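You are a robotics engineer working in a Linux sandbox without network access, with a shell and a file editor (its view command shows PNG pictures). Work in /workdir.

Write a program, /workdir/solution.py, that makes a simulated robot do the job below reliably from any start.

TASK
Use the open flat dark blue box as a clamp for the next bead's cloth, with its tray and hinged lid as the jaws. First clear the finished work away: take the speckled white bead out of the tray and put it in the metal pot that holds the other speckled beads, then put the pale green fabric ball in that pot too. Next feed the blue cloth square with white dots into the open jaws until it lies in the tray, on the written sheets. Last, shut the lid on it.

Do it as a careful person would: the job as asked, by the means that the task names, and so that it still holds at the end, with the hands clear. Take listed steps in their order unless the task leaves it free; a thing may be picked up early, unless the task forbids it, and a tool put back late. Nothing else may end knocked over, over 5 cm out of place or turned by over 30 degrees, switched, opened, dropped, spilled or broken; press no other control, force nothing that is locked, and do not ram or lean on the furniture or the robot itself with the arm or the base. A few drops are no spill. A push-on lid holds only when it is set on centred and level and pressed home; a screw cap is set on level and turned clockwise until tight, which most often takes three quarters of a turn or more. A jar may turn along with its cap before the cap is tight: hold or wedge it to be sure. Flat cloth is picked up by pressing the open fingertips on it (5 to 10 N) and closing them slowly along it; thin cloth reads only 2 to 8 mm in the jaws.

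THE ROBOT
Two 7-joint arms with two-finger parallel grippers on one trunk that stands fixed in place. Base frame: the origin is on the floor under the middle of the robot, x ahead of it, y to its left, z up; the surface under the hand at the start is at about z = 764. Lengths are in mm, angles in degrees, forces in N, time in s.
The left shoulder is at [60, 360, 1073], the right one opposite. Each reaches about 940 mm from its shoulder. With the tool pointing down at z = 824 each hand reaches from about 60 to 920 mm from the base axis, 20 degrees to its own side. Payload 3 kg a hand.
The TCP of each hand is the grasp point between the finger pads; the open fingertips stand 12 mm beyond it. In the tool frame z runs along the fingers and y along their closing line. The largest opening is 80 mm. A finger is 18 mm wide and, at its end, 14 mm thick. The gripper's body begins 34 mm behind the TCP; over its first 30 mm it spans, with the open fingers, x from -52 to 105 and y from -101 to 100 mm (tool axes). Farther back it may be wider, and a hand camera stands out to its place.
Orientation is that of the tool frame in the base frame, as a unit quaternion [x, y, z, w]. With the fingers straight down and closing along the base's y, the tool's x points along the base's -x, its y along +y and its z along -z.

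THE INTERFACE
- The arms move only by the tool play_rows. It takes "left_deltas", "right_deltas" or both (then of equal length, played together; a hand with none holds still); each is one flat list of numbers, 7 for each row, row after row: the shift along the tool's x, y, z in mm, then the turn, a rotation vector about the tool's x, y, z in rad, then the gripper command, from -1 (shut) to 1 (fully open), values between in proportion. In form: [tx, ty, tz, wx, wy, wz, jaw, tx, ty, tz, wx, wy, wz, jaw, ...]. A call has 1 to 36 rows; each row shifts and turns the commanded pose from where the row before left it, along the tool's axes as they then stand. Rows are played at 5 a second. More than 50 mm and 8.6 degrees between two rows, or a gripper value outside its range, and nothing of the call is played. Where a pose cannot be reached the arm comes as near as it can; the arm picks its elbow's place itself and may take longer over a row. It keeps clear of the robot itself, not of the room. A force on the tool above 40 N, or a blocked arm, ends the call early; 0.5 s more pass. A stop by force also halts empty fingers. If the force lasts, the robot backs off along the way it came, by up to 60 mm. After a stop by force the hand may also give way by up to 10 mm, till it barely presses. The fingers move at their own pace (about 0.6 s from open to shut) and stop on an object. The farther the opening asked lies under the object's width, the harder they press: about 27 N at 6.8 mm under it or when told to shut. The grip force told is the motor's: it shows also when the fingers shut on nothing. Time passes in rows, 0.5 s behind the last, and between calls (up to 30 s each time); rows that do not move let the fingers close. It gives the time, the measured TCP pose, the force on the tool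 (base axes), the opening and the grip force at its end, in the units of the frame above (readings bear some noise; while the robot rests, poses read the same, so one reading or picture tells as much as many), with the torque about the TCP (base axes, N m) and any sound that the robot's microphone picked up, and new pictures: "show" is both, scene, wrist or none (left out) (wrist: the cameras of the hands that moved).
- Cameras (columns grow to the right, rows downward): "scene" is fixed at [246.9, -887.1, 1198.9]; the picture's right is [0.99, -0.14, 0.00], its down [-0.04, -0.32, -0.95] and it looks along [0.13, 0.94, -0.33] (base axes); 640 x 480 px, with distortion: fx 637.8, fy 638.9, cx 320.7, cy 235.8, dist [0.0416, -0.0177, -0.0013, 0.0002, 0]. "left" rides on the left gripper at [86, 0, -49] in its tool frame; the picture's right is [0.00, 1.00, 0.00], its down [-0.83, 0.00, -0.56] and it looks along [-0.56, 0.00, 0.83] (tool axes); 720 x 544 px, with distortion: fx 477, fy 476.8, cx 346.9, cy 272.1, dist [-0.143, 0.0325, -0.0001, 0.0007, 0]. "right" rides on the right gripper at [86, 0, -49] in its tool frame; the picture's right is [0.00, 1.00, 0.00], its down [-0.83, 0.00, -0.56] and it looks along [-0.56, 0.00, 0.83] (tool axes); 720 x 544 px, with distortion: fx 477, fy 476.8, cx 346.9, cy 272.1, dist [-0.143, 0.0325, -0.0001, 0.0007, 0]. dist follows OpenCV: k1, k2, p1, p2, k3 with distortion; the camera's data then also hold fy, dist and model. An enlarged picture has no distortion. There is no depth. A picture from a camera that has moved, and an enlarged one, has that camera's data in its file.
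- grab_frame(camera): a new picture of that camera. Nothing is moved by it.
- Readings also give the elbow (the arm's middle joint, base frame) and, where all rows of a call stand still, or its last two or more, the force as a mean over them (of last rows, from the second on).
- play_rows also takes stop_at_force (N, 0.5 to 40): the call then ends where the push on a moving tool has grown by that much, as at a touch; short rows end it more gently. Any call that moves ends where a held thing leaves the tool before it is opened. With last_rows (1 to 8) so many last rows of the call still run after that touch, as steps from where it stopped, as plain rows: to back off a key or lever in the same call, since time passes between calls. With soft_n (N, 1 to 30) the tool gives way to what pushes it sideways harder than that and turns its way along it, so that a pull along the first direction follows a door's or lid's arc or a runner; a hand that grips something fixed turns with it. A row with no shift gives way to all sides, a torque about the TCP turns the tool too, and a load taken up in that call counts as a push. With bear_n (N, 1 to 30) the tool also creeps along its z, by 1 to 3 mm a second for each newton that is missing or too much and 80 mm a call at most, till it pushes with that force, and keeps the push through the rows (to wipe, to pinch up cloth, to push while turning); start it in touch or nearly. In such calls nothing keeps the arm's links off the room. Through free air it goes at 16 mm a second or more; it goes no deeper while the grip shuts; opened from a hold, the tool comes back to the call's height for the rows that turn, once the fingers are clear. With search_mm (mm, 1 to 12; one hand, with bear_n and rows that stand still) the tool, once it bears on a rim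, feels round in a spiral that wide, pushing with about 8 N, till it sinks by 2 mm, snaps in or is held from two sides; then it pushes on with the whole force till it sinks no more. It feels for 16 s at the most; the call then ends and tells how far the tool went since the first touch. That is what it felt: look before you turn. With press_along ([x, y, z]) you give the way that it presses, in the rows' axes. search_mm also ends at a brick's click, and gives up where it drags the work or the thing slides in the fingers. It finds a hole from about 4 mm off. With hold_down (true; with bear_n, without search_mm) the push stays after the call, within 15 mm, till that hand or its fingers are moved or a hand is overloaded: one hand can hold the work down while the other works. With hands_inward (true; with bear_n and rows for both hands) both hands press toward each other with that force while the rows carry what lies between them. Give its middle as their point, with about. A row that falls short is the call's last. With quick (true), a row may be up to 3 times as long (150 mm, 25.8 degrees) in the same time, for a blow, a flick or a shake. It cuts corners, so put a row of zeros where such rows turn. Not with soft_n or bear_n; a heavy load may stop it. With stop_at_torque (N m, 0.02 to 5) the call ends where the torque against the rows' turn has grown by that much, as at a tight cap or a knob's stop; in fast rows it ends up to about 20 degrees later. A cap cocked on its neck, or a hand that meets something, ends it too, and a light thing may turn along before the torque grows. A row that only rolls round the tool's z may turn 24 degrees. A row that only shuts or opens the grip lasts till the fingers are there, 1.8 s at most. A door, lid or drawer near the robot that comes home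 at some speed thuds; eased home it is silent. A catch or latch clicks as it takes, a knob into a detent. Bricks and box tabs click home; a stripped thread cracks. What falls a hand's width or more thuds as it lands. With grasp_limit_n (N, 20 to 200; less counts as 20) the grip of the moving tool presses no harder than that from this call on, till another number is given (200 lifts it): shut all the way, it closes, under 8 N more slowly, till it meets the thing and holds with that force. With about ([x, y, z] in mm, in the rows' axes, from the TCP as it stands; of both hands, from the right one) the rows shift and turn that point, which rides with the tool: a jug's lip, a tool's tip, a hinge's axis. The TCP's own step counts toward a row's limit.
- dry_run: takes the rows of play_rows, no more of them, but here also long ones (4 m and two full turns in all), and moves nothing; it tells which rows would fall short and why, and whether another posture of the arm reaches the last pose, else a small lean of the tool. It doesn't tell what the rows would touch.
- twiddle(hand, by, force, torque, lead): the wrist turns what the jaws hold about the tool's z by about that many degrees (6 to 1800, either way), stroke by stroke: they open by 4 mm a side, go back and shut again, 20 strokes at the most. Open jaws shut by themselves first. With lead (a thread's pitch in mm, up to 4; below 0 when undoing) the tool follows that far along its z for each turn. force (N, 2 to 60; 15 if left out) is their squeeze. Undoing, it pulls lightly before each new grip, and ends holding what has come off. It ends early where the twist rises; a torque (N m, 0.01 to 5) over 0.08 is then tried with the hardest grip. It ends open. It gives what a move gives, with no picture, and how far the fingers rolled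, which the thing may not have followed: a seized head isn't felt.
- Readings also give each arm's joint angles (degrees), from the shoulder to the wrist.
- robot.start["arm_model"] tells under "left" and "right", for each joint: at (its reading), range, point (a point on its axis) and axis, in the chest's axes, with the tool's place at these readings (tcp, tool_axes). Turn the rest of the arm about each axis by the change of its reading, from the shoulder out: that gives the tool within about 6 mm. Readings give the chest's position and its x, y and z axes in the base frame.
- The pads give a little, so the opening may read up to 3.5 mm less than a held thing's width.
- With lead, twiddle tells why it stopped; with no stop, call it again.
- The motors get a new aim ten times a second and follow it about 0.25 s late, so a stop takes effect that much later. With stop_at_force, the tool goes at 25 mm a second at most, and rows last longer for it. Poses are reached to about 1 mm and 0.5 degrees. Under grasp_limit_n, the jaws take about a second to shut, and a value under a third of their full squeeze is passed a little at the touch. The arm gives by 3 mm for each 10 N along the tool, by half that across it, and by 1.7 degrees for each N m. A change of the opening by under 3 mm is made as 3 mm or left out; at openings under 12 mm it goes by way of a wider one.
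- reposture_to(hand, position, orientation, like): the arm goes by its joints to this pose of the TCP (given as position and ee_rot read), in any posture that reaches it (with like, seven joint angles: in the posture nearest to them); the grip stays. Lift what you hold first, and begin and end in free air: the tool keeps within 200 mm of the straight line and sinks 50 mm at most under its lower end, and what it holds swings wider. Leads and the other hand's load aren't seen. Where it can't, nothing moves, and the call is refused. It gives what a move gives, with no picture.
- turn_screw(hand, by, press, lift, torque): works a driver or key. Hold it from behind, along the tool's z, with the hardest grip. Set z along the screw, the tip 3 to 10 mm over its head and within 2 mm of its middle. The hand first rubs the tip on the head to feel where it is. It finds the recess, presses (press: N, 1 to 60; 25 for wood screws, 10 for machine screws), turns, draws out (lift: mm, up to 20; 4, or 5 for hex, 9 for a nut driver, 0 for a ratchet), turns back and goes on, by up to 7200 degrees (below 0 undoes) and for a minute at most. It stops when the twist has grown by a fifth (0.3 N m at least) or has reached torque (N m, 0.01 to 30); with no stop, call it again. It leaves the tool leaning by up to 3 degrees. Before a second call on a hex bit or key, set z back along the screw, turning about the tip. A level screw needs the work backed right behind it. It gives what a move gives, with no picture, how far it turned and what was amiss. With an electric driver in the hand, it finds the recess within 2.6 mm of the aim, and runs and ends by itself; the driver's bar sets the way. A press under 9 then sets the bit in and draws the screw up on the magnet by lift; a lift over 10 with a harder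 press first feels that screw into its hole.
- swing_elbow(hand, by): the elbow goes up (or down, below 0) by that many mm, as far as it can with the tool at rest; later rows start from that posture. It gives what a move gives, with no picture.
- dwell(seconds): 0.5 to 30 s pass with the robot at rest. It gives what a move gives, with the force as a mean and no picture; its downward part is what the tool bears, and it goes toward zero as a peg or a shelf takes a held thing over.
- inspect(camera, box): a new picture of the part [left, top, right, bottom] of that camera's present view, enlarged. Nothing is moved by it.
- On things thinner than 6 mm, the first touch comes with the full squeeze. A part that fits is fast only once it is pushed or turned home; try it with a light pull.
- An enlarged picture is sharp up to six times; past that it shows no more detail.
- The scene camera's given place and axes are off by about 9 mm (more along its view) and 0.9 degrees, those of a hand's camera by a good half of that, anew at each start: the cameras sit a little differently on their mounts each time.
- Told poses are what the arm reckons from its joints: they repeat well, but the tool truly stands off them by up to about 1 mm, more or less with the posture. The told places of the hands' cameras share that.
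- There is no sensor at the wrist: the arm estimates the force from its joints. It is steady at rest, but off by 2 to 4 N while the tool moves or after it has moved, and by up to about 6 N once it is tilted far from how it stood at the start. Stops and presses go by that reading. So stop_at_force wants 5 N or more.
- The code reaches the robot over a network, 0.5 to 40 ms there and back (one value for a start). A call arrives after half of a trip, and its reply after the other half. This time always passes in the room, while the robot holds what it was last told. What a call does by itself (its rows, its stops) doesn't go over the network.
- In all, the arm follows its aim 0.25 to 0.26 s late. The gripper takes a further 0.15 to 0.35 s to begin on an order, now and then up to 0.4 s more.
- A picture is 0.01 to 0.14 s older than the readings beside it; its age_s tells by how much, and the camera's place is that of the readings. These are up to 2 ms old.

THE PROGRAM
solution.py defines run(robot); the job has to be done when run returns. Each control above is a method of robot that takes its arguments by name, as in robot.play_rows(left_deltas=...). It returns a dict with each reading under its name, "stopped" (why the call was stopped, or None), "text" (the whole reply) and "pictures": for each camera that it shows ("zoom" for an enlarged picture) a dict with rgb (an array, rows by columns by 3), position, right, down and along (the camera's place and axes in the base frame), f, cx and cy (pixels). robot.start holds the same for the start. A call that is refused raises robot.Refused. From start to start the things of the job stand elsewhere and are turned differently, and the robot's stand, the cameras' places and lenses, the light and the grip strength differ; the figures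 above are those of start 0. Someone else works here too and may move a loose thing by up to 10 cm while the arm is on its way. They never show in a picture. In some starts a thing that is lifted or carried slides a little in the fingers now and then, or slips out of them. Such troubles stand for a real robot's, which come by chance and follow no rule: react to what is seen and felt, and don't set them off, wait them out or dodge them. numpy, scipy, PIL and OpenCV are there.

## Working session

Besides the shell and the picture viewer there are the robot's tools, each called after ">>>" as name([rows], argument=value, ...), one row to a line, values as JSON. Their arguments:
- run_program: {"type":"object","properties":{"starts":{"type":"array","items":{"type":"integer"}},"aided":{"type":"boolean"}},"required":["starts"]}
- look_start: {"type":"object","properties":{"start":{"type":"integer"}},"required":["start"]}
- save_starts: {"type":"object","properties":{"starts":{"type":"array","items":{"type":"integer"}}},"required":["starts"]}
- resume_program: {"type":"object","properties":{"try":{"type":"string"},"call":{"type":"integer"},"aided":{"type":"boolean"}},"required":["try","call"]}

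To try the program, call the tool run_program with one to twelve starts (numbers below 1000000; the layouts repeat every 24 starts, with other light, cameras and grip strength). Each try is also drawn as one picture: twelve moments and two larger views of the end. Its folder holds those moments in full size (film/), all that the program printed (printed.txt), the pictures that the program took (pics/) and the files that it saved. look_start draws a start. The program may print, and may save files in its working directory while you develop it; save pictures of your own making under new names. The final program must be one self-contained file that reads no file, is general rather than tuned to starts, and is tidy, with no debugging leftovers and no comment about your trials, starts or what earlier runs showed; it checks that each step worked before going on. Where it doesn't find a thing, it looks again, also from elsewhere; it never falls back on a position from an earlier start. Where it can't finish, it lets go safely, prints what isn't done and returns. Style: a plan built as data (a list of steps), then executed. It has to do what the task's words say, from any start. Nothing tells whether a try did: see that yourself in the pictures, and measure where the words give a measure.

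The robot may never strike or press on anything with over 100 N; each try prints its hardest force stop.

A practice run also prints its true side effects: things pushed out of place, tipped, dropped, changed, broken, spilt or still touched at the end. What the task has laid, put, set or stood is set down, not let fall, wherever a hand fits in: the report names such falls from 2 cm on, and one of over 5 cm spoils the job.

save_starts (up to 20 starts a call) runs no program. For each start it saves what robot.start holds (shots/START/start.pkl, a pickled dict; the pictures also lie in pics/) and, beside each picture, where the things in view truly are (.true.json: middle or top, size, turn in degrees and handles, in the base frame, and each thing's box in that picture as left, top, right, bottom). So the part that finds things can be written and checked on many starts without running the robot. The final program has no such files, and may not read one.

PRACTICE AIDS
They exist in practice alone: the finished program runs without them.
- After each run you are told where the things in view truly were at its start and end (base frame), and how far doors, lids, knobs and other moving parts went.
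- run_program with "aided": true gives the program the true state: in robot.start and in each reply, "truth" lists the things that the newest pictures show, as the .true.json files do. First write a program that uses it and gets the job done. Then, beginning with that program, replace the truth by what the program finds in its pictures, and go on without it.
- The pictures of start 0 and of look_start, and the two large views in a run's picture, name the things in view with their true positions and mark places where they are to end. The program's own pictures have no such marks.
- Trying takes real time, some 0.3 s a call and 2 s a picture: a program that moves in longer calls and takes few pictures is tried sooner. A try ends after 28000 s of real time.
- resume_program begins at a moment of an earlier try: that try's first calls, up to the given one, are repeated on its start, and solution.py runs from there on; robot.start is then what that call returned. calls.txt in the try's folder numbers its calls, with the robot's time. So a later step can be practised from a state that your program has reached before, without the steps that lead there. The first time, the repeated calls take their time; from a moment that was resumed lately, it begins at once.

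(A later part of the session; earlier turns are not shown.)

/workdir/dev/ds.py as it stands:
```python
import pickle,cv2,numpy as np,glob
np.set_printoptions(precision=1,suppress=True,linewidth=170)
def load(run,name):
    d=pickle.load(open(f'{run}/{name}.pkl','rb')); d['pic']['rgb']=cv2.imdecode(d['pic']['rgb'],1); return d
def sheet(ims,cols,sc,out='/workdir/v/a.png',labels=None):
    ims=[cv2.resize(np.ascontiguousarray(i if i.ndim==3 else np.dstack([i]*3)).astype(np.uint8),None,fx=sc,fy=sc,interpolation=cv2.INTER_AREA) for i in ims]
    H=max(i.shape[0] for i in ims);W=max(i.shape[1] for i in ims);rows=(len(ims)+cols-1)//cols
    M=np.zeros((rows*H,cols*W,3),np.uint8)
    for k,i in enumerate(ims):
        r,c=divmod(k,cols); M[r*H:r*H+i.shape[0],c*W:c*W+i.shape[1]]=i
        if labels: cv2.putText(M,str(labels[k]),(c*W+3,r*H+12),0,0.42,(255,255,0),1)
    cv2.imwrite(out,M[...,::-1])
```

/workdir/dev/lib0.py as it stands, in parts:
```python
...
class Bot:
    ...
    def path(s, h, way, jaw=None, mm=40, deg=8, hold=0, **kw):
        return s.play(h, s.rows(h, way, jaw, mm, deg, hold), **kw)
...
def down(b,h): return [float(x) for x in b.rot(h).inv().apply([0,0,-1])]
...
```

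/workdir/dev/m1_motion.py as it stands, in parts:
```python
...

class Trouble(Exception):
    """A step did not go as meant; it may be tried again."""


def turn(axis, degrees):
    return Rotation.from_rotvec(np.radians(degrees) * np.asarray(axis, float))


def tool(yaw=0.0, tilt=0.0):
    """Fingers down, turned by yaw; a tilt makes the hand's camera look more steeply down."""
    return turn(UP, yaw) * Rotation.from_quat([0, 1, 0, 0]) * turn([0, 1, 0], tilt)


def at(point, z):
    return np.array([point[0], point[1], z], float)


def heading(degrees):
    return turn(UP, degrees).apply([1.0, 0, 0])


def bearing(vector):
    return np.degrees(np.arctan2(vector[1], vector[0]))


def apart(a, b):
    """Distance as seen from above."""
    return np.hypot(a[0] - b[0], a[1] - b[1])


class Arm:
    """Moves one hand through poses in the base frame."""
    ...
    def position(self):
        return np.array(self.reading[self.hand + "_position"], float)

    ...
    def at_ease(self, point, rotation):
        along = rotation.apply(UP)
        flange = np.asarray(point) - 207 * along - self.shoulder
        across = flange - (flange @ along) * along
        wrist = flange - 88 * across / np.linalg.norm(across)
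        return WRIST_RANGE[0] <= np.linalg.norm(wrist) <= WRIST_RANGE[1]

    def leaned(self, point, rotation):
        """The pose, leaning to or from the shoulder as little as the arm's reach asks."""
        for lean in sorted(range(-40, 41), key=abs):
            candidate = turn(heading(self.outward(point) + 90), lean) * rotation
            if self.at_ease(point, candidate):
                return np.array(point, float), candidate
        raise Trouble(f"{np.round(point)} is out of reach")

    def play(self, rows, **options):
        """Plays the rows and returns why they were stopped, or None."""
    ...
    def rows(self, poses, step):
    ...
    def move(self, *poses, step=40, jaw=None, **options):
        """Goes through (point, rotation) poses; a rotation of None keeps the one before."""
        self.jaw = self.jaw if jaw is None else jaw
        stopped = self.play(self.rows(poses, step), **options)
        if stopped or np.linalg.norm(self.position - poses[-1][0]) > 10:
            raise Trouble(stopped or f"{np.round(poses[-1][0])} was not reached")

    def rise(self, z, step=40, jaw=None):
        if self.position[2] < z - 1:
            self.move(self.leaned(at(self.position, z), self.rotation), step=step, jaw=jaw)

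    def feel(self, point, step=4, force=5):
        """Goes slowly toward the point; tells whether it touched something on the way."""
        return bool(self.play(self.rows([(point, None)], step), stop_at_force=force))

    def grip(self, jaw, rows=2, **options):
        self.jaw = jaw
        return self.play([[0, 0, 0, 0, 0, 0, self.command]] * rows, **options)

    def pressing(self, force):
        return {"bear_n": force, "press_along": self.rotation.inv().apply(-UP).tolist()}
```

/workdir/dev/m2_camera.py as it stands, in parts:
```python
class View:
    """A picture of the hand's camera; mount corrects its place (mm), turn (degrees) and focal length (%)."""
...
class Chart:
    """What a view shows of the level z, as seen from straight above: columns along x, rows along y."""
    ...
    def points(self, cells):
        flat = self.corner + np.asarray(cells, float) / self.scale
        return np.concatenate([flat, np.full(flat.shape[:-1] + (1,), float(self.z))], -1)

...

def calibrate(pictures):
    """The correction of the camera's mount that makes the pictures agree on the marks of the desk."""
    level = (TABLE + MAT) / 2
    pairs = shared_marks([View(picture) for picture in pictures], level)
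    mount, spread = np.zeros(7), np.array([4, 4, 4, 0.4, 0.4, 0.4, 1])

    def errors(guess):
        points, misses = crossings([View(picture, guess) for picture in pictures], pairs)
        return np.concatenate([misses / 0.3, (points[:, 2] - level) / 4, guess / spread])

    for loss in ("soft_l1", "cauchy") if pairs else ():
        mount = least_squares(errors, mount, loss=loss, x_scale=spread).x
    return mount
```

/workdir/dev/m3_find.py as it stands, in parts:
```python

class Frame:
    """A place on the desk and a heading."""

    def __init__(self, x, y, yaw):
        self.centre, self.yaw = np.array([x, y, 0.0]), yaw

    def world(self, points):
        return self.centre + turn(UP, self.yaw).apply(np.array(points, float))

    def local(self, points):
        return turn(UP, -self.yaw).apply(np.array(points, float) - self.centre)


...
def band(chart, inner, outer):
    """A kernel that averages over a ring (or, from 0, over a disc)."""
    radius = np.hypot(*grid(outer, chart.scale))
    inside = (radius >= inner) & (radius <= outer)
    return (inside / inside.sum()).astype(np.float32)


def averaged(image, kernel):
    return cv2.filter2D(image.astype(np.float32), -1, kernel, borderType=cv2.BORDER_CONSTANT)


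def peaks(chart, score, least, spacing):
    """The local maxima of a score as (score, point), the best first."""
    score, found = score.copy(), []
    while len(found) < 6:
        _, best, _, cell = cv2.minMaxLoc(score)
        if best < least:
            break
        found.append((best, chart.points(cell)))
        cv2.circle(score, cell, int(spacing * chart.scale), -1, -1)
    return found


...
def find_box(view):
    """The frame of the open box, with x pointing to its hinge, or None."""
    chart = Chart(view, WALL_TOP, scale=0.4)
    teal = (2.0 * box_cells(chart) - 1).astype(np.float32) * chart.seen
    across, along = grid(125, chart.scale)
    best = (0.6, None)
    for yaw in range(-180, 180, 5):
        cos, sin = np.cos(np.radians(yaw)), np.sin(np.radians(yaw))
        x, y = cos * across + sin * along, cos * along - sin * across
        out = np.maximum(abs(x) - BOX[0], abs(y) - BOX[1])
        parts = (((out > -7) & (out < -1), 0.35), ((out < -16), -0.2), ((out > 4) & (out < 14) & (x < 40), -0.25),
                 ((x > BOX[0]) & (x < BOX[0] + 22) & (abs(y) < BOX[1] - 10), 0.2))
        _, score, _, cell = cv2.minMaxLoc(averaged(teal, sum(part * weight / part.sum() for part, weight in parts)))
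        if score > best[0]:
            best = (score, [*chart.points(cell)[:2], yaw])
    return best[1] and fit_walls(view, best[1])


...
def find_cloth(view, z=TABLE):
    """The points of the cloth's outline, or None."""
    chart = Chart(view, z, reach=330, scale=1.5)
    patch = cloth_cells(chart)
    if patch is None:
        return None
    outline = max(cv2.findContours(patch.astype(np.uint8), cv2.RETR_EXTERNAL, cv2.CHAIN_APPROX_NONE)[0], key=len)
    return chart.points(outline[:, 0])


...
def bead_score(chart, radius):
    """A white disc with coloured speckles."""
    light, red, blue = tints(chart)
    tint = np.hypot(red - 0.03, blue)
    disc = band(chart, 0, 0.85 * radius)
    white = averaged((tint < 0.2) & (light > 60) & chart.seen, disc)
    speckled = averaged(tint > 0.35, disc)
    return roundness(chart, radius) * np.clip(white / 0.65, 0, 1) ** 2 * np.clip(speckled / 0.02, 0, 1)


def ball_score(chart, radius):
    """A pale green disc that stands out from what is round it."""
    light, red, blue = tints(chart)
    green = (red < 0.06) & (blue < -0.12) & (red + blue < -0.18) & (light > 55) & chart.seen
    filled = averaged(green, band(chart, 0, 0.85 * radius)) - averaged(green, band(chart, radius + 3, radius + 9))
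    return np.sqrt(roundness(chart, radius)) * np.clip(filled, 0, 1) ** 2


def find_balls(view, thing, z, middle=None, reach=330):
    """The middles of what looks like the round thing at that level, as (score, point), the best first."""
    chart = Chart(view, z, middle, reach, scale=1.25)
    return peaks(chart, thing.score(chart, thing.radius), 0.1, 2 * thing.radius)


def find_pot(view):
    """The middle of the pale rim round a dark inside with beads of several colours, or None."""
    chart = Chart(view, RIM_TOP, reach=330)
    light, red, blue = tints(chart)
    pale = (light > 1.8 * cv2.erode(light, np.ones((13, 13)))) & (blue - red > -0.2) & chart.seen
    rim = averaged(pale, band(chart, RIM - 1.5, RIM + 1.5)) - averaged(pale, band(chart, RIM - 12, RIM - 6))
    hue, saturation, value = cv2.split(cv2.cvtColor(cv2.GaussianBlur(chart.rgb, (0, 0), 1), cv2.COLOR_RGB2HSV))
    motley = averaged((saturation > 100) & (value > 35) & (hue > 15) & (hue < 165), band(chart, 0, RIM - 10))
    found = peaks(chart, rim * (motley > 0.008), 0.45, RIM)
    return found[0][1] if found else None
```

```bash
cd /workdir/dev; cp m1_motion.py m1_old.py
cat > m0_head.py <<'E'
"""Clears the bead and the ball into the pot, feeds the dotted cloth into the box and shuts its lid.

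Lengths are in mm and angles in degrees, in the base frame unless a frame is named.
"""
from dataclasses import dataclass
from itertools import combinations
from typing import Callable

import cv2
import numpy as np
from scipy.ndimage import map_coordinates
from scipy.optimize import least_squares, minimize
from scipy.spatial.distance import cdist
from scipy.spatial.transform import Rotation

UP = np.array([0.0, 0.0, 1.0])

# The robot.
SHOULDERS = {"left": np.array([60.0, 360, 1073]), "right": np.array([60.0, -360, 1073])}
WRIST_RANGE = (238, 690)    # shoulder-to-wrist distances at which the arm is at ease
TIP = 12.0                  # the fingertips stand this far beyond the TCP
HAND = (((-52, -101, -250), (40, 101, -34)), ((0, -35, -250), (105, 35, -34)))  # body and camera, tool frame
CAMERA = np.array([86.0, 0, -49])       # place of the hand's camera, tool frame
SIGHT = np.array([-0.42, 0, 0.907])     # its line of sight through the middle of the free part of the picture
FINGER_ROW = 0.72           # below this share of a picture's height the fingers may be in the way

# The desk and the things on it.
TABLE, MAT = 760, 766       # levels of the bare desk and of the mat
CRUISE = 950                # the TCP clears everything on the desk at this level
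HALF_BOX = (67.5, 74)       # half the box's length (front to hinge) and width
WALL, WALL_TOP, SHEETS = 4, 772, 764
LID, LID_OPEN = 140, 110    # the lid's length to the middle of its tab, and its angle when open
RIM, RIM_TOP, BAIL = 59, 819, 92    # the pot's radius, the level of its rim and the reach of its bail
HEAP = 797                  # level of the middle of what lies on the beads in the pot
CLOTH_SIDE = 110

E
python - <<'E'
s=open('m1_motion.py').read()
s=s[s.index("\nclass Trouble"):]
s=s.replace('''    def leaned(self''','''    def aimed(self, target, height=200):
        """A pose from which the hand's camera looks at the target, as steeply as the arm's reach allows."""
        for tilt, yaw in product((20, 10, 0, -10, -20), (0, self.outward(target), -30)):
            rotation = tool(yaw, tilt)
            sight, camera = rotation.apply(SIGHT), rotation.apply(CAMERA)
            point = target + sight * (height + camera[2]) / sight[2] - camera
            if self.at_ease(point, rotation):
                return point, rotation
        raise Trouble(f"the hand cannot look at {np.round(target)}")

    def leaned(self''')
a=s.index("    def feel("); b=s.index("    def grip(")
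s=s[:a]+'''    def travel(self, point, rotation, level=CRUISE, jaw=None):
        """Goes up to the level, across and down."""
        poses = [self.leaned(at(self.position, level), self.rotation)] if self.position[2] < level - 1 else []
        poses += [self.leaned(at(point, level), rotation)] if point[2] < level - 1 else []
        self.move(*poses, (point, rotation), jaw=jaw)

    def feel(self, point, highest, step=4):
        """Goes slowly down toward the point till it touches; tells whether it came below the given level."""
        for force in (5, 6, 8):
            self.play(self.rows([(point, None)], step), stop_at_force=force)
            if self.position[2] < highest:
                return True
        return False

'''+s[b:]
open('m1_motion.py','w').write(s)
s=open('m0_head.py').read().replace("import combinations","import combinations, product"); open('m0_head.py','w').write(s)

s=open('m3_find.py').read()
s=s.replace("BOX[","HALF_BOX[").replace("*BOX,","*HALF_BOX,")
s=s.replace('''class Frame:
    """A place on the desk and a heading."""

    def __init__(self, x, y, yaw):
        self.centre, self.yaw = np.array([x, y, 0.0]), yaw
''','''class Place:
    """Where a thing is on the desk and how it is turned; of the cloth, also its outline."""

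    def __init__(self, x, y, yaw=0.0, outline=None):
        self.centre, self.yaw, self.outline = np.array([x, y, 0.0]), yaw, outline
''').replace("Frame(","Place(").replace("The frame of the open box, with x pointing","The place of the open box, with its x pointing")
s=s.replace('''    """The points of the cloth's outline, or None."""''','''    """The place of the dotted cloth, or None."""''')
s=s.replace('''    return chart.points(outline[:, 0])
''','''    outline = chart.points(outline[:, 0])
    (x, y), _, yaw = cv2.minAreaRect(outline[:, :2].astype(np.float32))
    return Place(x, y, yaw, outline)


def straight_edge(cloth, way):
    """The outward heading of the cloth's straight edge that faces about that way, or None."""
    corners = cv2.approxPolyDP(cv2.convexHull(cloth.outline[:, :2].astype(np.float32)), 2, True)[:, 0]
    for side in np.roll(corners, -1, axis=0) - corners:
        off = wrapped(bearing(side) - 90 - way)
        if np.linalg.norm(side) > 0.7 * CLOTH_SIDE and abs(off) < 35:
            return way + off
    return None
''')
s=s.replace('''    green = (red < 0.06) & (blue < -0.12) & (red + blue < -0.18) & (light > 55) & chart.seen
''','''    glaring = (light > 250) & (blue < -0.03)
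    green = ((red < 0.06) & (blue < -0.12) & (red + blue < -0.18) & (light > 45) | glaring) & chart.seen
''').replace("(light > 60)","(light > 50)")
a=s.index("def find_balls"); b=s.index("def find_pot")
s=s[:a]+'''def find_round(view, thing, z, near=None, within=330, least=None):
    """The place of what looks most like the round thing at that level, or None."""
    chart = Chart(view, z, near, within + 35, scale=1.25)
    found = peaks(chart, thing.score(chart, thing.radius), least or thing.least, 2 * thing.radius)
    return next((Place(*point[:2]) for point in found if near is None or apart(point, near) < within), None)


'''+s[b:]
s=s.replace('''    """The local maxima of a score as (score, point), the best first."""''','''    """The points at the local maxima of a score, the best first."""''').replace("found.append((best, chart.points(cell)))","found.append(chart.points(cell))")
a=s.index("    rim = averaged(pale")
s=s[:a]+'''    ring = band(chart, RIM - 1.5, RIM + 1.5)
    rim = averaged(pale, ring) - averaged(pale, band(chart, RIM - 12, RIM - 6))
    rim /= np.maximum(averaged(chart.seen, ring), 0.6)
    hue, saturation, value = cv2.split(cv2.cvtColor(cv2.GaussianBlur(chart.rgb, (0, 0), 1), cv2.COLOR_RGB2HSV))
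    motley = (saturation > 100) & (value > 35) & (hue > 20) & (hue < 165) & chart.seen
    found = peaks(chart, rim * (averaged(motley, band(chart, 0, RIM - 10)) > 0.008), 0.55, RIM)
    return Place(*found[0][:2]) if found else None
'''
s=s.replace('"""The middle of the pale rim','"""The place of the pale rim')
open('m3_find.py','w').write(s)
s=open('m1_motion.py').read()
s=s.replace('''def apart(a, b):''','''def wrapped(degrees, period=360):
    return (degrees + period / 2) % period - period / 2


def apart(a, b):''')
open('m1_motion.py','w').write(s)
E
cat > m4_job.py <<'E'


@dataclass(frozen=True)
class Thing:
    name: str
    level: float                # the level of what is seen of it
    finder: Callable

    def find(self, view):
        return self.finder(view)


@dataclass(frozen=True)
class RoundThing:
    name: str
    level: float                # the level of its middle
    radius: float
    score: Callable
    least: float                # the score from which it counts as seen
    yaw: float                  # the hand's turn for the grasp where nothing is in the way
    carry: float                # the TCP's level at which it, and what hangs from it, clears the pot

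    def find(self, view):
        return find_round(view, self, self.level)


BOX = Thing("open box", SHEETS, find_box)
POT = Thing("pot of beads", HEAP, find_pot)
CLOTH = Thing("dotted cloth", TABLE, find_cloth)
BEAD = RoundThing("white bead", 777, 13.2, bead_score, least=0.47, yaw=30, carry=865)
BALL = RoundThing("green ball", 781, 18, ball_score, least=0.38, yaw=90, carry=CRUISE)

# Poses from which the hand's camera sees the whole desk: (TCP, yaw, tilt).
SURVEY = (((345, -280, 1080), 0, 22), ((540, -220, 1080), 45, 10), ((540, 20, 1080), 0, 5),
          ((470, 200, 1080), 90, 5), ((370, 90, 1070), 0, 22))
PARKED = np.array([350.0, 600, 1100])   # where the left hand waits


def lid_edge(angle):
    """The middle of the lid's tab at that opening, in the box's frame."""
    return np.array([HALF_BOX[0], 0, WALL_TOP]) + turn([0, 1, 0], angle).apply([-LID, 0, 0])


def clearance(obstacles, point, rotation, opening):
    """The least distance between the points and the hand."""
    local = rotation.inv().apply(obstacles - point)
    fingers = ((-9, -opening / 2 - 14, -34), (9, opening / 2 + 14, TIP))
    return min(np.linalg.norm(np.maximum(low - local, local - high).clip(0), axis=1).min()
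               for low, high in (*HAND, fingers))


class Job:
    def __init__(self, robot):
        self.robot, self.arm = robot, Arm(robot, "right")
        self.mount, self.places = np.zeros(7), {}
        self.held = None            # what the right hand holds
        self.misses = []            # (thing, yaw) of the grasps that failed

    # Looking.

    def snap(self):
        return View(self.robot.grab_frame(camera="right")["pictures"]["right"], self.mount)

    def look_from(self, point, yaw, tilt):
        self.arm.travel(*self.arm.leaned(point, tool(yaw, tilt)))
        return self.snap()

    def look_at(self, point):
        self.arm.travel(*self.arm.aimed(point), jaw=None if self.held else 80)
        return self.snap()

    def survey(self):
        Arm(self.robot, "left").move((PARKED, tool()))
        pictures = [self.look_from(*pose).picture for pose in SURVEY]
        self.mount = calibrate(pictures)
        for picture, thing in product(pictures, (BOX, POT, CLOTH, BEAD, BALL)):
            self.places[thing] = thing.find(View(picture, self.mount)) or self.places.get(thing)

    def knows_the_desk(self):
        return all(self.places.get(thing) or self.find(thing) for thing in (BOX, POT, CLOTH, BEAD, BALL))

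    def find(self, thing):
        """Finds the thing afresh from straight above: where it was last seen, else anywhere on the desk."""
        for pose in (None, *SURVEY):
            place = thing.find(self.look_from(*pose)) if pose else self.places.get(thing)
            for _ in range(3):
                if place is None:
                    break
                self.view = self.look_at(at(place.centre, thing.level))
                aim, place = place, thing.find(self.view)
                if place and apart(place.centre, aim.centre) < 25:
                    self.places[thing] = place
                    return place
        raise Trouble(f"the {thing.name} is nowhere to be seen")

    def obstacles(self):
        """Points on the box's walls, on its open lid, and on the pot's rim and bail."""
        steps = np.linspace(-1, 1, 25)
        walls = [at(np.multiply(HALF_BOX, spot), WALL_TOP) for s in steps for spot in ((-1, s), (s, -1), (s, 1))]
        hinge = np.array([HALF_BOX[0], 0, WALL_TOP])
        lid = [hinge + share * (lid_edge(LID_OPEN) - hinge) + [0, s * HALF_BOX[1], 0]
               for s, share in product(steps, np.linspace(0, 1, 20))]
        pot = [at(self.places[POT].centre + radius * heading(angle), RIM_TOP + 5)
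               for radius, angle in product((RIM, BAIL), range(0, 360, 5))]
        return np.vstack([self.places[BOX].world(walls + lid), pot])

    # The bead and the ball.

    def put_in_pot(self, thing):
        if self.held is None:
            self.pick(thing)
        self.set_in_pot(thing)

    def grasp(self, thing, point, opening):
        """The hand's pose at the point that keeps best clear of the box and the pot."""
        obstacles, outward = self.obstacles(), self.arm.outward(point)

        def merit(yaw):
            failed = sum(missed is thing and abs(wrapped(yaw - tried, 180)) < 25 for missed, tried in self.misses)
            room = clearance(obstacles, *self.arm.leaned(point, tool(yaw)), opening)
            return min(room, 8) - 3 * failed - abs(yaw - thing.yaw) / 100

        return max((yaw for yaw in range(-90, 151, 15) if abs(yaw - outward) < 100), key=merit)

    def pick(self, thing):
        arm = self.arm
        point = at(self.find(thing).centre, thing.level + 3.5)
        self.places[BOX] = find_box(self.view) or self.places[BOX]
        opening = 2 * thing.radius + 29
        yaw = self.grasp(thing, point, opening)
        _, rotation = arm.leaned(point, tool(yaw))
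        above = point - 70 * rotation.apply(UP)
        arm.travel(above, rotation, jaw=opening)
        if not find_round(self.snap(), thing, thing.level, point, 8, thing.least / 2):
            raise Trouble(f"the {thing.name} is no longer under the hand")
        if arm.feel(point, point[2] + 7):
            arm.grip(0, grasp_limit_n=20)
            if 0.8 * thing.radius < arm.gap < 2.2 * thing.radius:
                self.held = thing
                return arm.move((above, None), step=20)
        self.misses.append((thing, yaw))
        arm.grip(opening)
        raise Trouble(f"the {thing.name} was not caught")

    def set_in_pot(self, thing):
        arm, level = self.arm, thing.carry
        for _ in range(3):
            pot = self.places[POT].centre
            above, rotation = arm.leaned(at(pot, RIM_TOP + 46), tool(arm.outward(pot)))
            way = np.linspace(at(arm.position, level), at(pot, level), 20)
            free = all(clearance(self.obstacles(), point, turned, 30) > 10
                       for point, turned in product(way, (arm.rotation, rotation)))
            arm.travel(above, rotation, level if free else CRUISE)
            seen = find_pot(self.snap())
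            if seen and apart(seen.centre, pot) < 8:
                break
            self.places[POT] = seen or self.find(POT)
        else:
            raise Trouble("the pot does not stay under the hand")
        if not arm.feel(at(pot, HEAP - 19), RIM_TOP + thing.radius - 16):
            raise Trouble(f"the {thing.name} does not go down into the pot")
        arm.grip(2 * thing.radius + 8)
        self.held = None
        arm.move((above, None), step=20)

    def is_in_pot(self, thing):
        pot = self.find(POT)
        return bool(find_round(self.view, thing, HEAP, pot.centre, RIM - 8, 0.75 * thing.least))

    # The cloth.

    def feed_cloth(self):
        arm = self.arm
        box, cloth = self.find(BOX), self.find(CLOTH)
        side = np.sign(box.local(cloth.centre)[1])
        way = box.yaw - 90 * side
        floor = self.pinch(cloth, way)
        level = floor + 58
        arm.move((at(arm.position + 12 * heading(way), level), None), step=8)
        yaw = wrapped(box.yaw, 180)
        arm.move((box.world([3, 145 * side, level]), tool(yaw)), (box.world([1, 110 * side, level]), None), step=12)
        hanging = find_cloth(self.snap())
        if arm.gap < 0.7 or hanging is None:
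            raise Trouble("the cloth has slipped out")
        tail = straight_edge(hanging, way + 180)
        yaw -= 0 if tail is None else 0.85 * wrapped(tail - way - 180)
        arm.move((box.world([1, 15 * side, level]), tool(yaw)), step=12)
        arm.move((box.world([1, -27 * side, floor + 9]), None), step=10)
        arm.grip(16)
        self.held = None
        arm.rise(floor + 40, step=8)

    def pinch(self, cloth, way):
        """Pinches the middle of the cloth's edge that faces that way; returns the TCP's level on the desk."""
        arm = self.arm
        edge = Place(*cloth.centre[:2], way + wrapped(cloth.yaw - way, 90))
        outline = edge.local(cloth.outline)
        reach = outline[abs(outline[:, 1]) < 9, 0].max() + 0.5
        depth = 31 + 3 * min(sum(missed is CLOTH for missed, _ in self.misses), 3)
        opening = depth + 10
        point = edge.world([reach - depth + opening / 2, 0, TABLE + TIP])
        arm.travel(point + 70 * UP, tool(wrapped(edge.yaw + 90, 180)), jaw=opening)
        arm.move((point + 10 * UP, None))
        if not arm.feel(point - 6 * UP, point[2] + 4, step=2):
            raise Trouble("the fingers do not come down on the cloth")
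        arm.grip(opening, 4, **arm.pressing(9))
        floor = arm.position[2]
        arm.grip(0, grasp_limit_n=200, **arm.pressing(9))
        if arm.gap < 0.7:
            self.misses.append((CLOTH, edge.yaw))
            raise Trouble("the cloth was not caught")
        self.held = CLOTH
        return floor

    def cloth_is_in_tray(self):
        box = self.find(BOX)
        cloth = find_cloth(self.view, MAT)
        if cloth is None:
            return False
        self.places[CLOTH] = cloth
        outline = box.local(cloth.outline)[:, :2].astype(np.float32)
        return np.all(abs(outline) < HALF_BOX) and cv2.contourArea(outline) > 0.5 * CLOTH_SIDE ** 2

    # The lid.

    def shut_lid(self):
        arm, box = self.arm, self.find(BOX)

        def on_tab(angle, opening, depth):
            """The pose at which the far finger lies behind the lid's tab, reaching that deep past its edge."""
            rotation = turn(UP, box.yaw) * turn([0, 1, 0], -np.clip(90 - angle, 0, 30)) * tool(90)
            return box.world(lid_edge(angle)) - rotation.apply([0, opening / 2, TIP - depth]), rotation

        arm.travel(*on_tab(LID_OPEN, 0, -45), jaw=40)
        arm.move(on_tab(LID_OPEN, 0, 16), step=10)
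        arm.move(*[on_tab(angle, 20, 17) for angle in range(LID_OPEN - 5, 54, -5)], jaw=20)
        arm.grip(70)
        arm.move(*[on_tab(angle, 70, np.interp(angle, (6, 40), (10, 15))) for angle in range(40, 5, -4)])
        arm.move((arm.position - 20 * heading(box.yaw), None), step=3)
        arm.move((arm.position - 15 * heading(box.yaw) + 40 * UP, None))

    def lid_is_shut(self):
        view = self.look_at(at(self.places[BOX].centre, WALL_TOP))
        return find_box(view) is None and find_cloth(view, WALL_TOP) is None

    # After trouble.

    def recover(self):
        """Notes whether the hand still holds its thing and draws the hand clear."""
        arm = self.arm
        arm.grip(arm.jaw)
        if self.held and arm.gap < (0.7 if self.held is CLOTH else 8):
            self.held = None
        arm.rise(TABLE + 100, step=15)

    def let_go(self):
        """Sets down what is still held and leaves the hand open, clear of everything."""
        arm = self.arm
        if self.held:
            arm.feel(at(arm.position, TABLE + TIP), MAT + 25)
            arm.grip(arm.gap + 15)
        arm.rise(CRUISE, step=20)


@dataclass(frozen=True)
class Step:
    words: str
    act: Callable
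    check: Callable
    things: tuple = ()
    tries: int = 6


PLAN = (
    Step("look over the desk", Job.survey, Job.knows_the_desk, tries=2),
    Step("put the white bead in the pot of beads", Job.put_in_pot, Job.is_in_pot, (BEAD,)),
    Step("put the green ball in the pot of beads", Job.put_in_pot, Job.is_in_pot, (BALL,)),
    Step("feed the dotted cloth into the tray", Job.feed_cloth, Job.cloth_is_in_tray),
    Step("shut the lid", Job.shut_lid, Job.lid_is_shut, tries=3),
)


def carry_out(job, step):
    """Tries the step till its check holds; tells whether it does."""
    troubles = (Trouble, job.robot.Refused)
    for _ in range(step.tries):
        try:
            try:
                step.act(job, *step.things)
            except troubles as trouble:
                print(f"{step.words}: {trouble}")
                job.recover()
            if job.held is None and step.check(job, *step.things):
                return True
        except troubles as trouble:
            print(f"{step.words}: {trouble}")
    return False


def run(robot):
    job = Job(robot)
    for number, step in enumerate(PLAN):
        if not carry_out(job, step):
            print("Not done:", "; ".join(left.words for left in PLAN[number:]))
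            return job.let_go()
    print("The job is done.")
E
cat > h1.py <<'E'


# ---- development harness ----
import builtins, pickle, sys, traceback, time as _time
_LOG=open('log.txt','w'); np.set_printoptions(precision=1,suppress=True)
def log(*a): builtins.print(*a,file=_LOG); _LOG.flush()
def print(*a): log('RES',*a); builtins.print(*a)
class _Spy:
    def __init__(s,r): s.r=r; s.start=r.start; s.Refused=r.Refused; s.n=0; s.k=0
    def __getattr__(s,name):
        def call(**kw):
            rep=getattr(s.r,name)(**kw); s.n+=1
            f=sys._getframe(1); st=[]
            while f and len(st)<5: st.append(f.f_code.co_name); f=f.f_back
            if name=='grab_frame':
                p=dict(rep['pictures'][kw['camera']]); p['rgb']=cv2.imencode('.jpg',p['rgb'],[1,97])[1]
                pickle.dump({'pic':p,'all':rep.get('truth'),'mount':_J[0].mount,'stack':st},open(f'c{s.n:03d}.pkl','wb'))
                log(s.n,'snap',st[1:4],[(t['name'][:14],t['centre']) for t in rep.get('truth') or [] if t['name'][:9] in('finished ','pot of fi','fabric ba','patchwork','flat box ') and t['centre'][2]<2000][:0])
            else:
                h='left' if 'left_deltas' in kw else 'right'
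                log(s.n,f"t={rep['t']:.1f}",'/'.join(st[1:4]),h[0],np.array(rep[h+'_position']),'gap',rep[h+'_finger_gap'],'F',np.array(rep[h+'_wrist_force']),'stop='+str(rep['stopped'])[:90])
            return rep
        return call
_J=[]
_init=Job.__init__
def _i(self,robot): _init(self,robot); _J.append(self)
Job.__init__=_i
_find=Job.find
def _f(self,thing):
    old=self.places.get(thing); p=_find(self,thing)
    log('RES MOVED' if old is not None and apart(old.centre,p.centre)>15 else 'found',thing.name,p.centre[:2],round(p.yaw,1),'was',None if old is None else old.centre[:2]); return p
Job.find=_f
_se=straight_edge
def straight_edge(c,w):
    r=_se(c,w); log('RES tail',None if r is None else round(wrapped(r-w),1)); return r
_run=run
def run(robot):
    try: _run(_Spy(robot))
    except Exception: log('RES',traceback.format_exc()); raise
    log('mount',_J[0].mount)
E
cat > ../build.sh <<'E'
#!/bin/bash
cd /workdir/dev; cat m0_head.py m1_motion.py m2_camera.py m3_find.py m4_job.py $@ > ../solution.py; python -m pyflakes ../solution.py 2>/dev/null; python -c "import ast;ast.parse(open('../solution.py').read())"
E
chmod +x ../build.sh; ../build.sh
cat > pre.py <<'E'
from ds import *
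import os
for f in ['m0_head','m1_motion','m2_camera','m3_find','m4_job']: exec(open(f'/workdir/dev/{f}.py').read())
RUNS=sorted(glob.glob('/workdir/runs/017_*'))+sorted(glob.glob('/workdir/runs/016_*'))
BEADN,POTN,BALLN,CLOTHN,BOXN,LIDN='finished fabric bead','pot of finished beads','fabric ball','patchwork square','flat box for recipe sheets','lid of the recipe box'
def mount_of(r):
    fn=r+'/mount.npy'
    if os.path.exists(fn): return np.load(fn)
    m=calibrate([load(r,n)['pic'] for n in ['survey0','survey1','survey2','survey3','survey4']]); np.save(fn,m); return m
def getview(r,n):
    d=load(r,n); return View(d['pic'],mount_of(r)),d['truth']
def cv(r,n):
    d=load(glob.glob(f'/workdir/runs/{r}')[0],f'c{n:03d}'); return View(d['pic'],d['mount'])
E
cat > t.py <<'E'
from pre import *
for r in RUNS:
    s=[]
    for n in ['survey0','survey1','survey2','survey3','beadpot','beadlow','balllow','balldone']:
        v,T=getview(r,n); p=find_pot(v); s.append('-' if p is None else str(p.centre[:2]-T[POTN]['centre'][:2]))
    v,T=getview(r,'lifted'); s.append(str(straight_edge(find_cloth(v),90)))
    for th,n,key in [(BALL,'ballhover',BALLN),(BEAD,'beadhover',BEADN)]:
        v,T=getview(r,n); s.append(str(bool(find_round(v,th,th.level,T[key]['centre'],8,th.least/2))))
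    print(r[-8:],' '.join(s))
E
python t.py; cd ..; ./build.sh h1.py
```

```text
_start10 [ 2.7 -0.7] - - - [ 2.8 -1. ] [ 1.7 -0.3] [2.1 0.6] [ 3.4 -0.5] 99.27258 True True
start100 [ 1.  -3.9] - - - [ 1.7 -0.1] [ 3.8 -0.2] [ 3.5 -0. ] [ 3.2 -2.3] 100.11203 True True
start104 [-1.5  0.4] - - - [-2.  -0.1] [-1.3  0.6] [-1.1  0.9] [-1.8 -1. ] 96.988525 True True
start123 [1.3 0.5] - - - [ 1.4 -1.2] [-0.2 -1. ] [-0. -1.] [ 1.8 -1.3] 100.13782 True True
_start35 [-3.5 -1.5] [-0.5  0.6] - [0.2 3.5] [-2.1 -0.5] [-3.1  0.2] [-2.7 -0.3] [-2.6 -0.2] 95.792816 True True
7_start5 [ 1.9 -1.6] [ 1.9 -1.1] - [ 2.  -0.1] [ 0.2 -1. ] [-0.  -1.2] [-0.4 -1.1] [ 1.2 -1.1] 89.255936 True True
_start55 [0.3 2.5] [-0.6  2.3] - [-1.5 -0. ] [-0.4  1.3] [-1.2  1.6] [-1.3  1.7] [0.  1.1] 101.03247 True True
_start81 [-1.1  2.1] [-0.1  2.5] - - [-0.5  0.5] [-0.8  0.8] [-0.9  0.1] [-0.9  1. ] 108.43494 True True
6_start0 [0.1 0.7] - - - [1.1 1.7] [0.4 2.6] [1.2 2.2] [0.5 1.7] 97.17432 True True
6_start2 [-0.4  0.6] - - - [-0.6  0.7] [-1.2  1.5] [-1.5  0.7] [-0.7  1.2] 99.92627 True True
6_start6 [2.5 0.1] [2.4 0.3] - [1.9 1.3] [1.2 1.8] [0.1 1.8] [0.4 1.9] [1.2 1.4] 97.7478 True True
```

>>> run_program(starts=[147])

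```text
start 147: the program ran to its end; ended at 119 s after 68 calls; force stops 0; side effects: none; picture: runs/018_start147/film.png
truly, at the start (base frame, mm): finished fabric bead middle [388.0, 41.0, 777.0], turned -91.0 degrees; pot of finished beads middle [330.0, -231.0, 790.0], turned 144.0 degrees; fabric ball middle [655.0, -70.0, 781.0], turned -90.0 degrees; patchwork square middle [370.0, 290.0, 760.0], its own corners [[311.0, 341.0, 760.0], [319.0, 231.0, 760.0], [429.0, 239.0, 760.0], [421.0, 349.0, 760.0]], 100% lying open; flat box for recipe sheets middle [410.0, 70.0, 766.0], turned -90.0 degrees; lid of the recipe box middle [502.0, 70.0, 837.0], turned to 110.0 degrees (shut 0.0, open 110.0); recipe sheet middle [410.0, 70.0, 764.0], its own corners [[351.0, 134.0, 764.0], [354.0, 4.0, 764.0], [469.0, 6.0, 764.0], [466.0, 136.0, 764.0]], 100% lying open; recipe sheet middle [410.0, 70.0, 764.0], its own corners [[354.0, 136.0, 764.0], [351.0, 6.0, 764.0], [466.0, 4.0, 764.0], [469.0, 134.0, 764.0]], 100% lying open; glass-headed pin middle [752.0, 166.0, 808.0], turned 4.0 degrees; glass-headed pin middle [761.0, 183.0, 809.0], turned -47.0 degrees; scrap bowl middle [740.0, 355.0, 782.0], turned -90.0 degrees; glass-headed pin middle [779.0, 191.0, 808.0], turned -99.0 degrees; long darning needle middle [762.0, 149.0, 817.0], turned 56.0 degrees; sewing box lid middle [641.0, -381.0, 813.0], turned to -0.0 degrees (shut 0.0, open 93.0); glass-headed pin middle [793.0, 178.0, 809.0], turned -150.0 degrees; glass-headed pin middle [781.0, 148.0, 809.0], turned 107.0 degrees
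truly, at the end (base frame, mm): pot of finished beads middle [330.0, -231.0, 790.0], turned 144.0 degrees; fabric ball middle [295.0, -239.0, 798.0], turned -13.0 degrees; patchwork square middle [410.0, 71.0, 766.0], its own corners [[355.0, 123.0, 765.0], [368.0, 16.0, 765.0], [459.0, 24.0, 765.0], [465.0, 124.0, 765.0]], 94% lying open; flat box for recipe sheets middle [411.0, 70.0, 766.0], turned -90.0 degrees; lid of the recipe box middle [409.0, 70.0, 773.0], turned to -0.0 degrees (shut 0.0, open 110.0); recipe sheet middle [410.0, 69.0, 764.0], its own corners [[351.0, 133.0, 764.0], [354.0, 3.0, 764.0], [469.0, 5.0, 764.0], [466.0, 135.0, 764.0]], 100% lying open; recipe sheet middle [411.0, 70.0, 764.0], its own corners [[354.0, 135.0, 764.0], [352.0, 5.0, 764.0], [467.0, 4.0, 764.0], [469.0, 134.0, 764.0]], 100% lying open; frosted craft mat middle [685.0, 0.0, 765.0], turned -90.0 degrees; stray fabric scrap middle [634.0, -109.0, 766.0], its own corners [[628.0, -95.0, 766.0], [627.0, -117.0, 766.0], [639.0, -118.0, 766.0], [640.0, -107.0, 766.0]], 100% lying open; stray fabric scrap middle [710.0, -24.0, 766.0], its own corners [[699.0, -19.0, 766.0], [696.0, -25.0, 766.0], [728.0, -30.0, 766.0], [717.0, -21.0, 766.0]], 100% lying open; bail of the pot of finished beads middle [289.0, -201.0, 822.0], turned to -0.0 degrees (shut 0.0, open 165.0); glass-headed pin middle [752.0, 166.0, 808.0], turned 4.0 degrees; leather thimble middle [666.0, -125.0, 772.0], turned -82.0 degrees; long darning needle middle [762.0, 149.0, 817.0], turned 56.0 degrees; thread spool middle [757.0, 19.0, 791.0], turned 134.0 degrees; glass-headed pin middle [761.0, 183.0, 809.0], turned -47.0 degrees
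truly, parts that move: lid of the recipe box turns from 0 (shut) to 110 (open) degrees: 110 at the start, -0 to 110 on the way, -0 at the end; sewing box lid turns from 0 (shut) to 93 (open) degrees: -0 at the start, -0 to -0 on the way, -0 at the end; bail of the pot of finished beads turns from 0 (shut) to 165 (open) degrees: -0 at the start, -0 to -0 on the way, -0 at the end; bail of the small aluminium pot turns from 0 (shut) to 165 (open) degrees: -0 at the start, -0 to -0 on the way, -0 at the end
The job is done.
```

View /workdir/runs/018_start147/film.png

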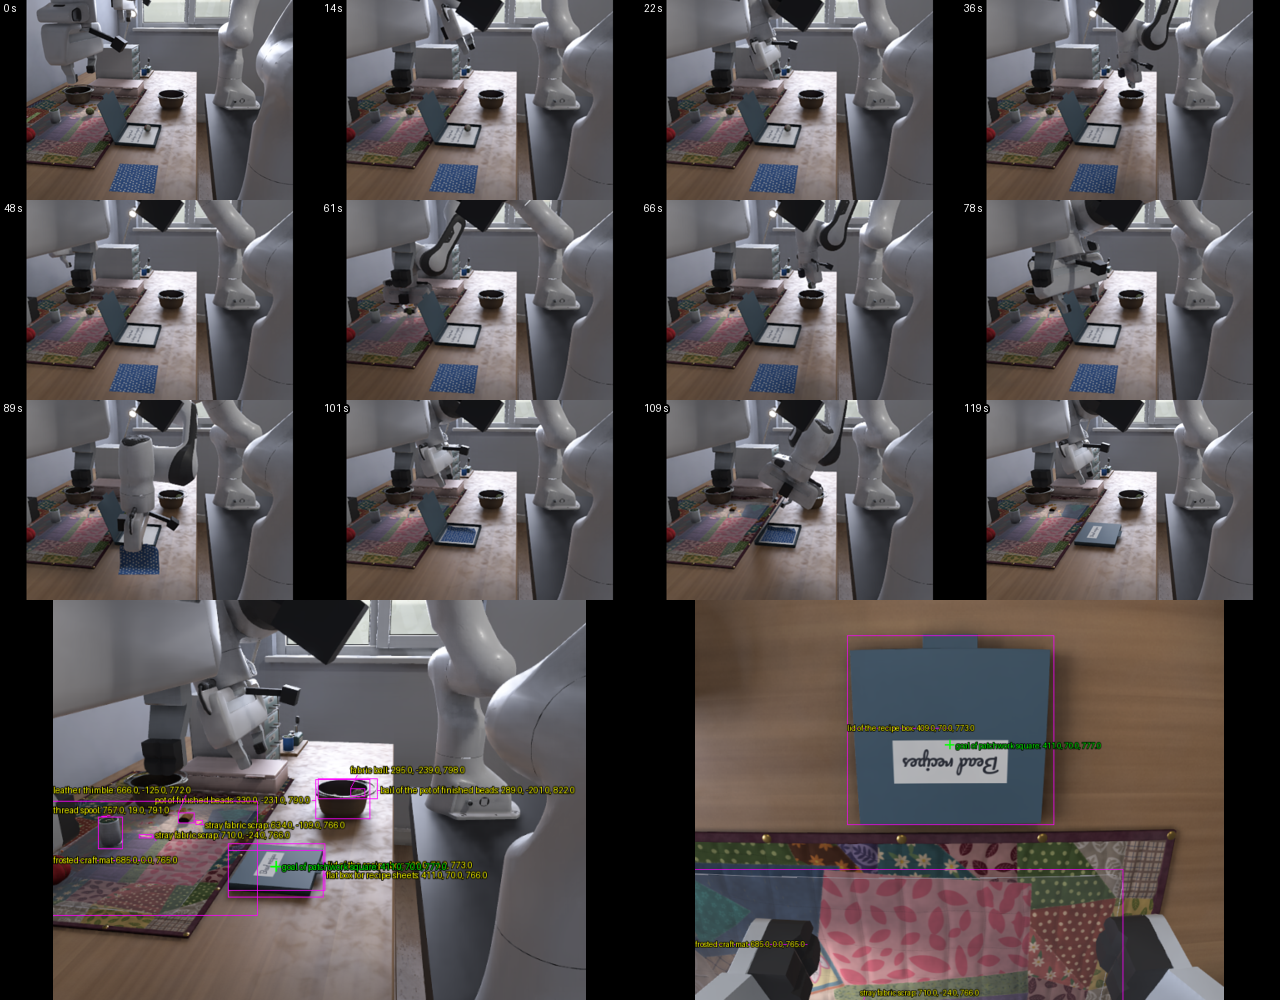

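```bash
cd /workdir; cut -c1-170 runs/018_start147/log.txt | sed 's/stop=None//'
```

```text
1 t=3.1 move/survey/carry_out l [ 351.   599.7 1100.2] gap 79.9 F [-0.9 -1.6 -1.3] 
2 t=4.8 move/travel/look_from r [ 344.7 -279.9 1080.1] gap 79.9 F [ 0.6 -0.3  0.8] 
3 snap ['look_from', 'survey', 'carry_out'] []
4 t=6.6 move/travel/look_from r [ 540.4 -219.1 1079.2] gap 79.9 F [-1.5  0.1  1.3] 
5 snap ['look_from', 'survey', 'carry_out'] []
6 t=8.3 move/travel/look_from r [ 541.4   20.6 1079.6] gap 79.9 F [ 0.8 -1.2  0.9] 
7 snap ['look_from', 'survey', 'carry_out'] []
8 t=11.2 move/travel/look_from r [ 469.1  199.6 1080.1] gap 79.9 F [-1.1 -0.2  0.2] 
9 snap ['look_from', 'survey', 'carry_out'] []
10 t=14.2 move/travel/look_from r [ 369.7   89.3 1069. ] gap 79.9 F [ 0.2 -0.6  1.3] 
11 snap ['look_from', 'survey', 'carry_out'] []
12 t=21.7 move/travel/look_at r [429.5  40.9 977.9] gap 79.9 F [-0.3 -0.4  1.7] 
13 snap ['look_at', 'find', '_f'] []
found white bead [388.1  39.6] 0.0 was [387.2  40.3]
14 t=24.5 move/travel/pick r [387.7  39.4 850.1] gap 55.0 F [-0.8  1.1  2.1] 
15 snap ['pick', 'put_in_pot', 'carry_out'] []
16 t=28.6 feel/pick/put_in_pot r [387.9  39.8 780.6] gap 55.0 F [-0.3 -0.5  1.3] 
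17 t=31.9 grip/pick/put_in_pot r [388.2  39.5 780.1] gap 18.1 F [ 0.4 -0.6  1.9] 
18 t=33.2 move/pick/put_in_pot r [388.   38.9 850.6] gap 18.1 F [ 0.3  0.3 -0.9] 
19 t=35.7 move/travel/set_in_pot r [ 330.3 -229.8  864.8] gap 18.1 F [-0.1 -0.4  1.1] 
20 snap ['set_in_pot', 'put_in_pot', 'carry_out'] []
21 t=39.8 feel/set_in_pot/put_in_pot r [ 331.9 -231.   804. ] gap 17.5 F [-0.2  0.6  0.5] stop=stopped in row 17 (right hand): the force on the tool changed by as much as
22 t=41.1 grip/set_in_pot/put_in_pot r [ 331.9 -231.   804. ] gap 34.4 F [0.  0.6 0.1] 
23 t=42.4 move/set_in_pot/put_in_pot r [ 332.1 -231.1  865.3] gap 34.4 F [-0.9  0.3  0.4] 
24 t=44.3 move/travel/look_at r [ 373.1 -230.6  996.7] gap 79.9 F [-0.8  0.2  1.9] 
25 snap ['look_at', 'find', '_f'] []
found pot of beads [ 329.3 -231.9] 0.0 was [ 331.6 -231. ]
26 t=47.6 move/travel/look_at r [689.1 -89.8 981. ] gap 79.9 F [-0.6 -2.3  1.1] 
27 snap ['look_at', 'find', '_f'] []
found green ball [656.1 -71.7] 0.0 was [655.  -70.8]
28 t=53.3 move/travel/pick r [656.5 -71.2 853.4] gap 65.0 F [0.4 1.  1.9] 
29 snap ['pick', 'put_in_pot', 'carry_out'] []
30 t=57.4 feel/pick/put_in_pot r [656.5 -71.6 784.5] gap 65.0 F [-0.5 -0.3  1.2] 
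31 t=60.7 grip/pick/put_in_pot r [656.4 -71.6 785. ] gap 24.6 F [-0.7 -0.7  0.8] 
32 t=62.0 move/pick/put_in_pot r [656.  -72.2 855. ] gap 24.6 F [-0.2  0.3  0.7] 
33 t=66.0 move/travel/set_in_pot r [ 329.3 -232.3  863.7] gap 24.6 F [-0.6 -0.2  0.6] 
34 snap ['set_in_pot', 'put_in_pot', 'carry_out'] []
35 t=69.6 feel/set_in_pot/put_in_pot r [ 328.9 -231.9  814.2] gap 24.6 F [ 0.1 -0.7  1.1] stop=stopped in row 15 (right hand): the force on the tool changed by as much as
36 t=71.0 grip/set_in_pot/put_in_pot r [ 328.9 -231.8  814.2] gap 43.5 F [ 0.3 -0.4  1. ] 
37 t=72.1 move/set_in_pot/put_in_pot r [ 328.9 -231.7  864.7] gap 43.5 F [ 0.3 -0.6  0.1] 
38 t=74.0 move/travel/look_at r [ 370.6 -232.7  997.2] gap 79.7 F [-1.1  0.1  1.1] 
39 snap ['look_at', 'find', '_f'] []
found pot of beads [ 329.4 -231.1] 0.0 was [ 329.3 -231.9]
40 t=76.2 move/travel/look_at r [449.6  69.4 962.5] gap 79.7 F [-0.7 -0.6  0.9] 
41 snap ['look_at', 'find', '_f'] []
found open box [410.1  68.9] -0.0 was [409.9  68.6]
42 t=78.3 move/travel/look_at r [406.2 268.1 961. ] gap 79.7 F [-0.8 -0.7  1.6] 
43 snap ['look_at', 'find', '_f'] []
found dotted cloth [371.3 288.4] 4.0 was [370.6 288.8]
44 t=80.6 move/travel/pinch r [374.6 244.2 841.8] gap 43.5 F [-1.  -0.2  1.1] 
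45 t=81.5 move/pinch/feed_cloth r [375.1 243.7 782.1] gap 40.6 F [-0.6 -0.5  0.6] 
46 t=83.6 feel/pinch/feed_cloth r [374.  244.6 773.3] gap 40.6 F [-0.6 -0.1  2. ] stop=stopped in row 8 (right hand): the force on the tool changed by as much as was aske
47 t=84.9 grip/pinch/feed_cloth r [374.1 244.8 773. ] gap 40.5 F [-0.6 -2.1  9.8] 
48 t=86.8 grip/pinch/feed_cloth r [374.  245.6 773.4] gap 1.7 F [-2.8  0.2 10.6] 
49 t=89.0 move/feed_cloth/carry_out r [373.5 232.9 826.3] gap 1.7 F [-1.3 -0.9  0.1] 
50 t=90.9 move/feed_cloth/carry_out r [410.1 178.3 830.6] gap 1.7 F [-0.5  1.1  0.1] 
51 snap ['feed_cloth', 'carry_out', 'run'] []
RES tail 3.8
52 t=93.2 move/feed_cloth/carry_out r [411.4  84.1 831.6] gap 1.7 F [-0.6 -0.5  0.4] 
53 t=95.1 move/feed_cloth/carry_out r [410.6  42.3 781.4] gap 1.7 F [-0.8  0.6  0.8] 
54 t=96.4 grip/feed_cloth/carry_out r [410.7  42.3 781.3] gap 15.7 F [-0.5 -0.5  0.6] 
55 t=97.7 move/rise/feed_cloth r [410.7  41.7 812.9] gap 15.7 F [-0.6  0.2  0.5] 
56 t=99.6 move/travel/look_at r [451.1  69.5 963.5] gap 79.7 F [-0.2 -1.3  0.1] 
57 snap ['look_at', 'find', '_f'] []
found open box [409.9  68.6] -0.1 was [410.1  68.9]
58 t=100.8 move/travel/look_at r [451.8  68.4 965. ] gap 79.7 F [-0.8 -0.3  1.2] 
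59 snap ['look_at', 'find', '_f'] []
found open box [409.9  68.6] -0.1 was [409.9  68.6]
60 t=104.0 move/travel/shut_lid r [524.8  68.1 960. ] gap 39.6 F [-0.6 -1.1  1.5] 
61 t=105.9 move/shut_lid/carry_out r [524.8  68.  899.2] gap 39.6 F [-0.6 -0.4  2.3] 
62 t=108.6 move/shut_lid/carry_out r [408.2  69.  888.2] gap 19.6 F [0.8 0.5 0.7] 
63 t=110.3 grip/shut_lid/carry_out r [408.6  69.1 887.9] gap 70.4 F [-0.5 -0.2  0.1] 
64 t=112.6 move/shut_lid/carry_out r [368.   69.2 810. ] gap 70.4 F [-1.7  0.6  1.3] 
65 t=114.5 move/shut_lid/carry_out r [348.1  68.8 810.7] gap 70.3 F [-1.5  0.2 -0.2] 
66 t=115.5 move/shut_lid/carry_out r [333.1  68.3 849.5] gap 70.3 F [-1.3  0.1  0.9] 
67 t=119.2 move/travel/look_at r [449.6  70.  973.3] gap 79.9 F [-2.8  1.3  2.6] 
68 snap ['look_at', 'lid_is_shut', 'carry_out'] []
RES The job is done.
mount [-1.8 -0.7  0.8  0.9 -0.3 -0.3  1.1]
```

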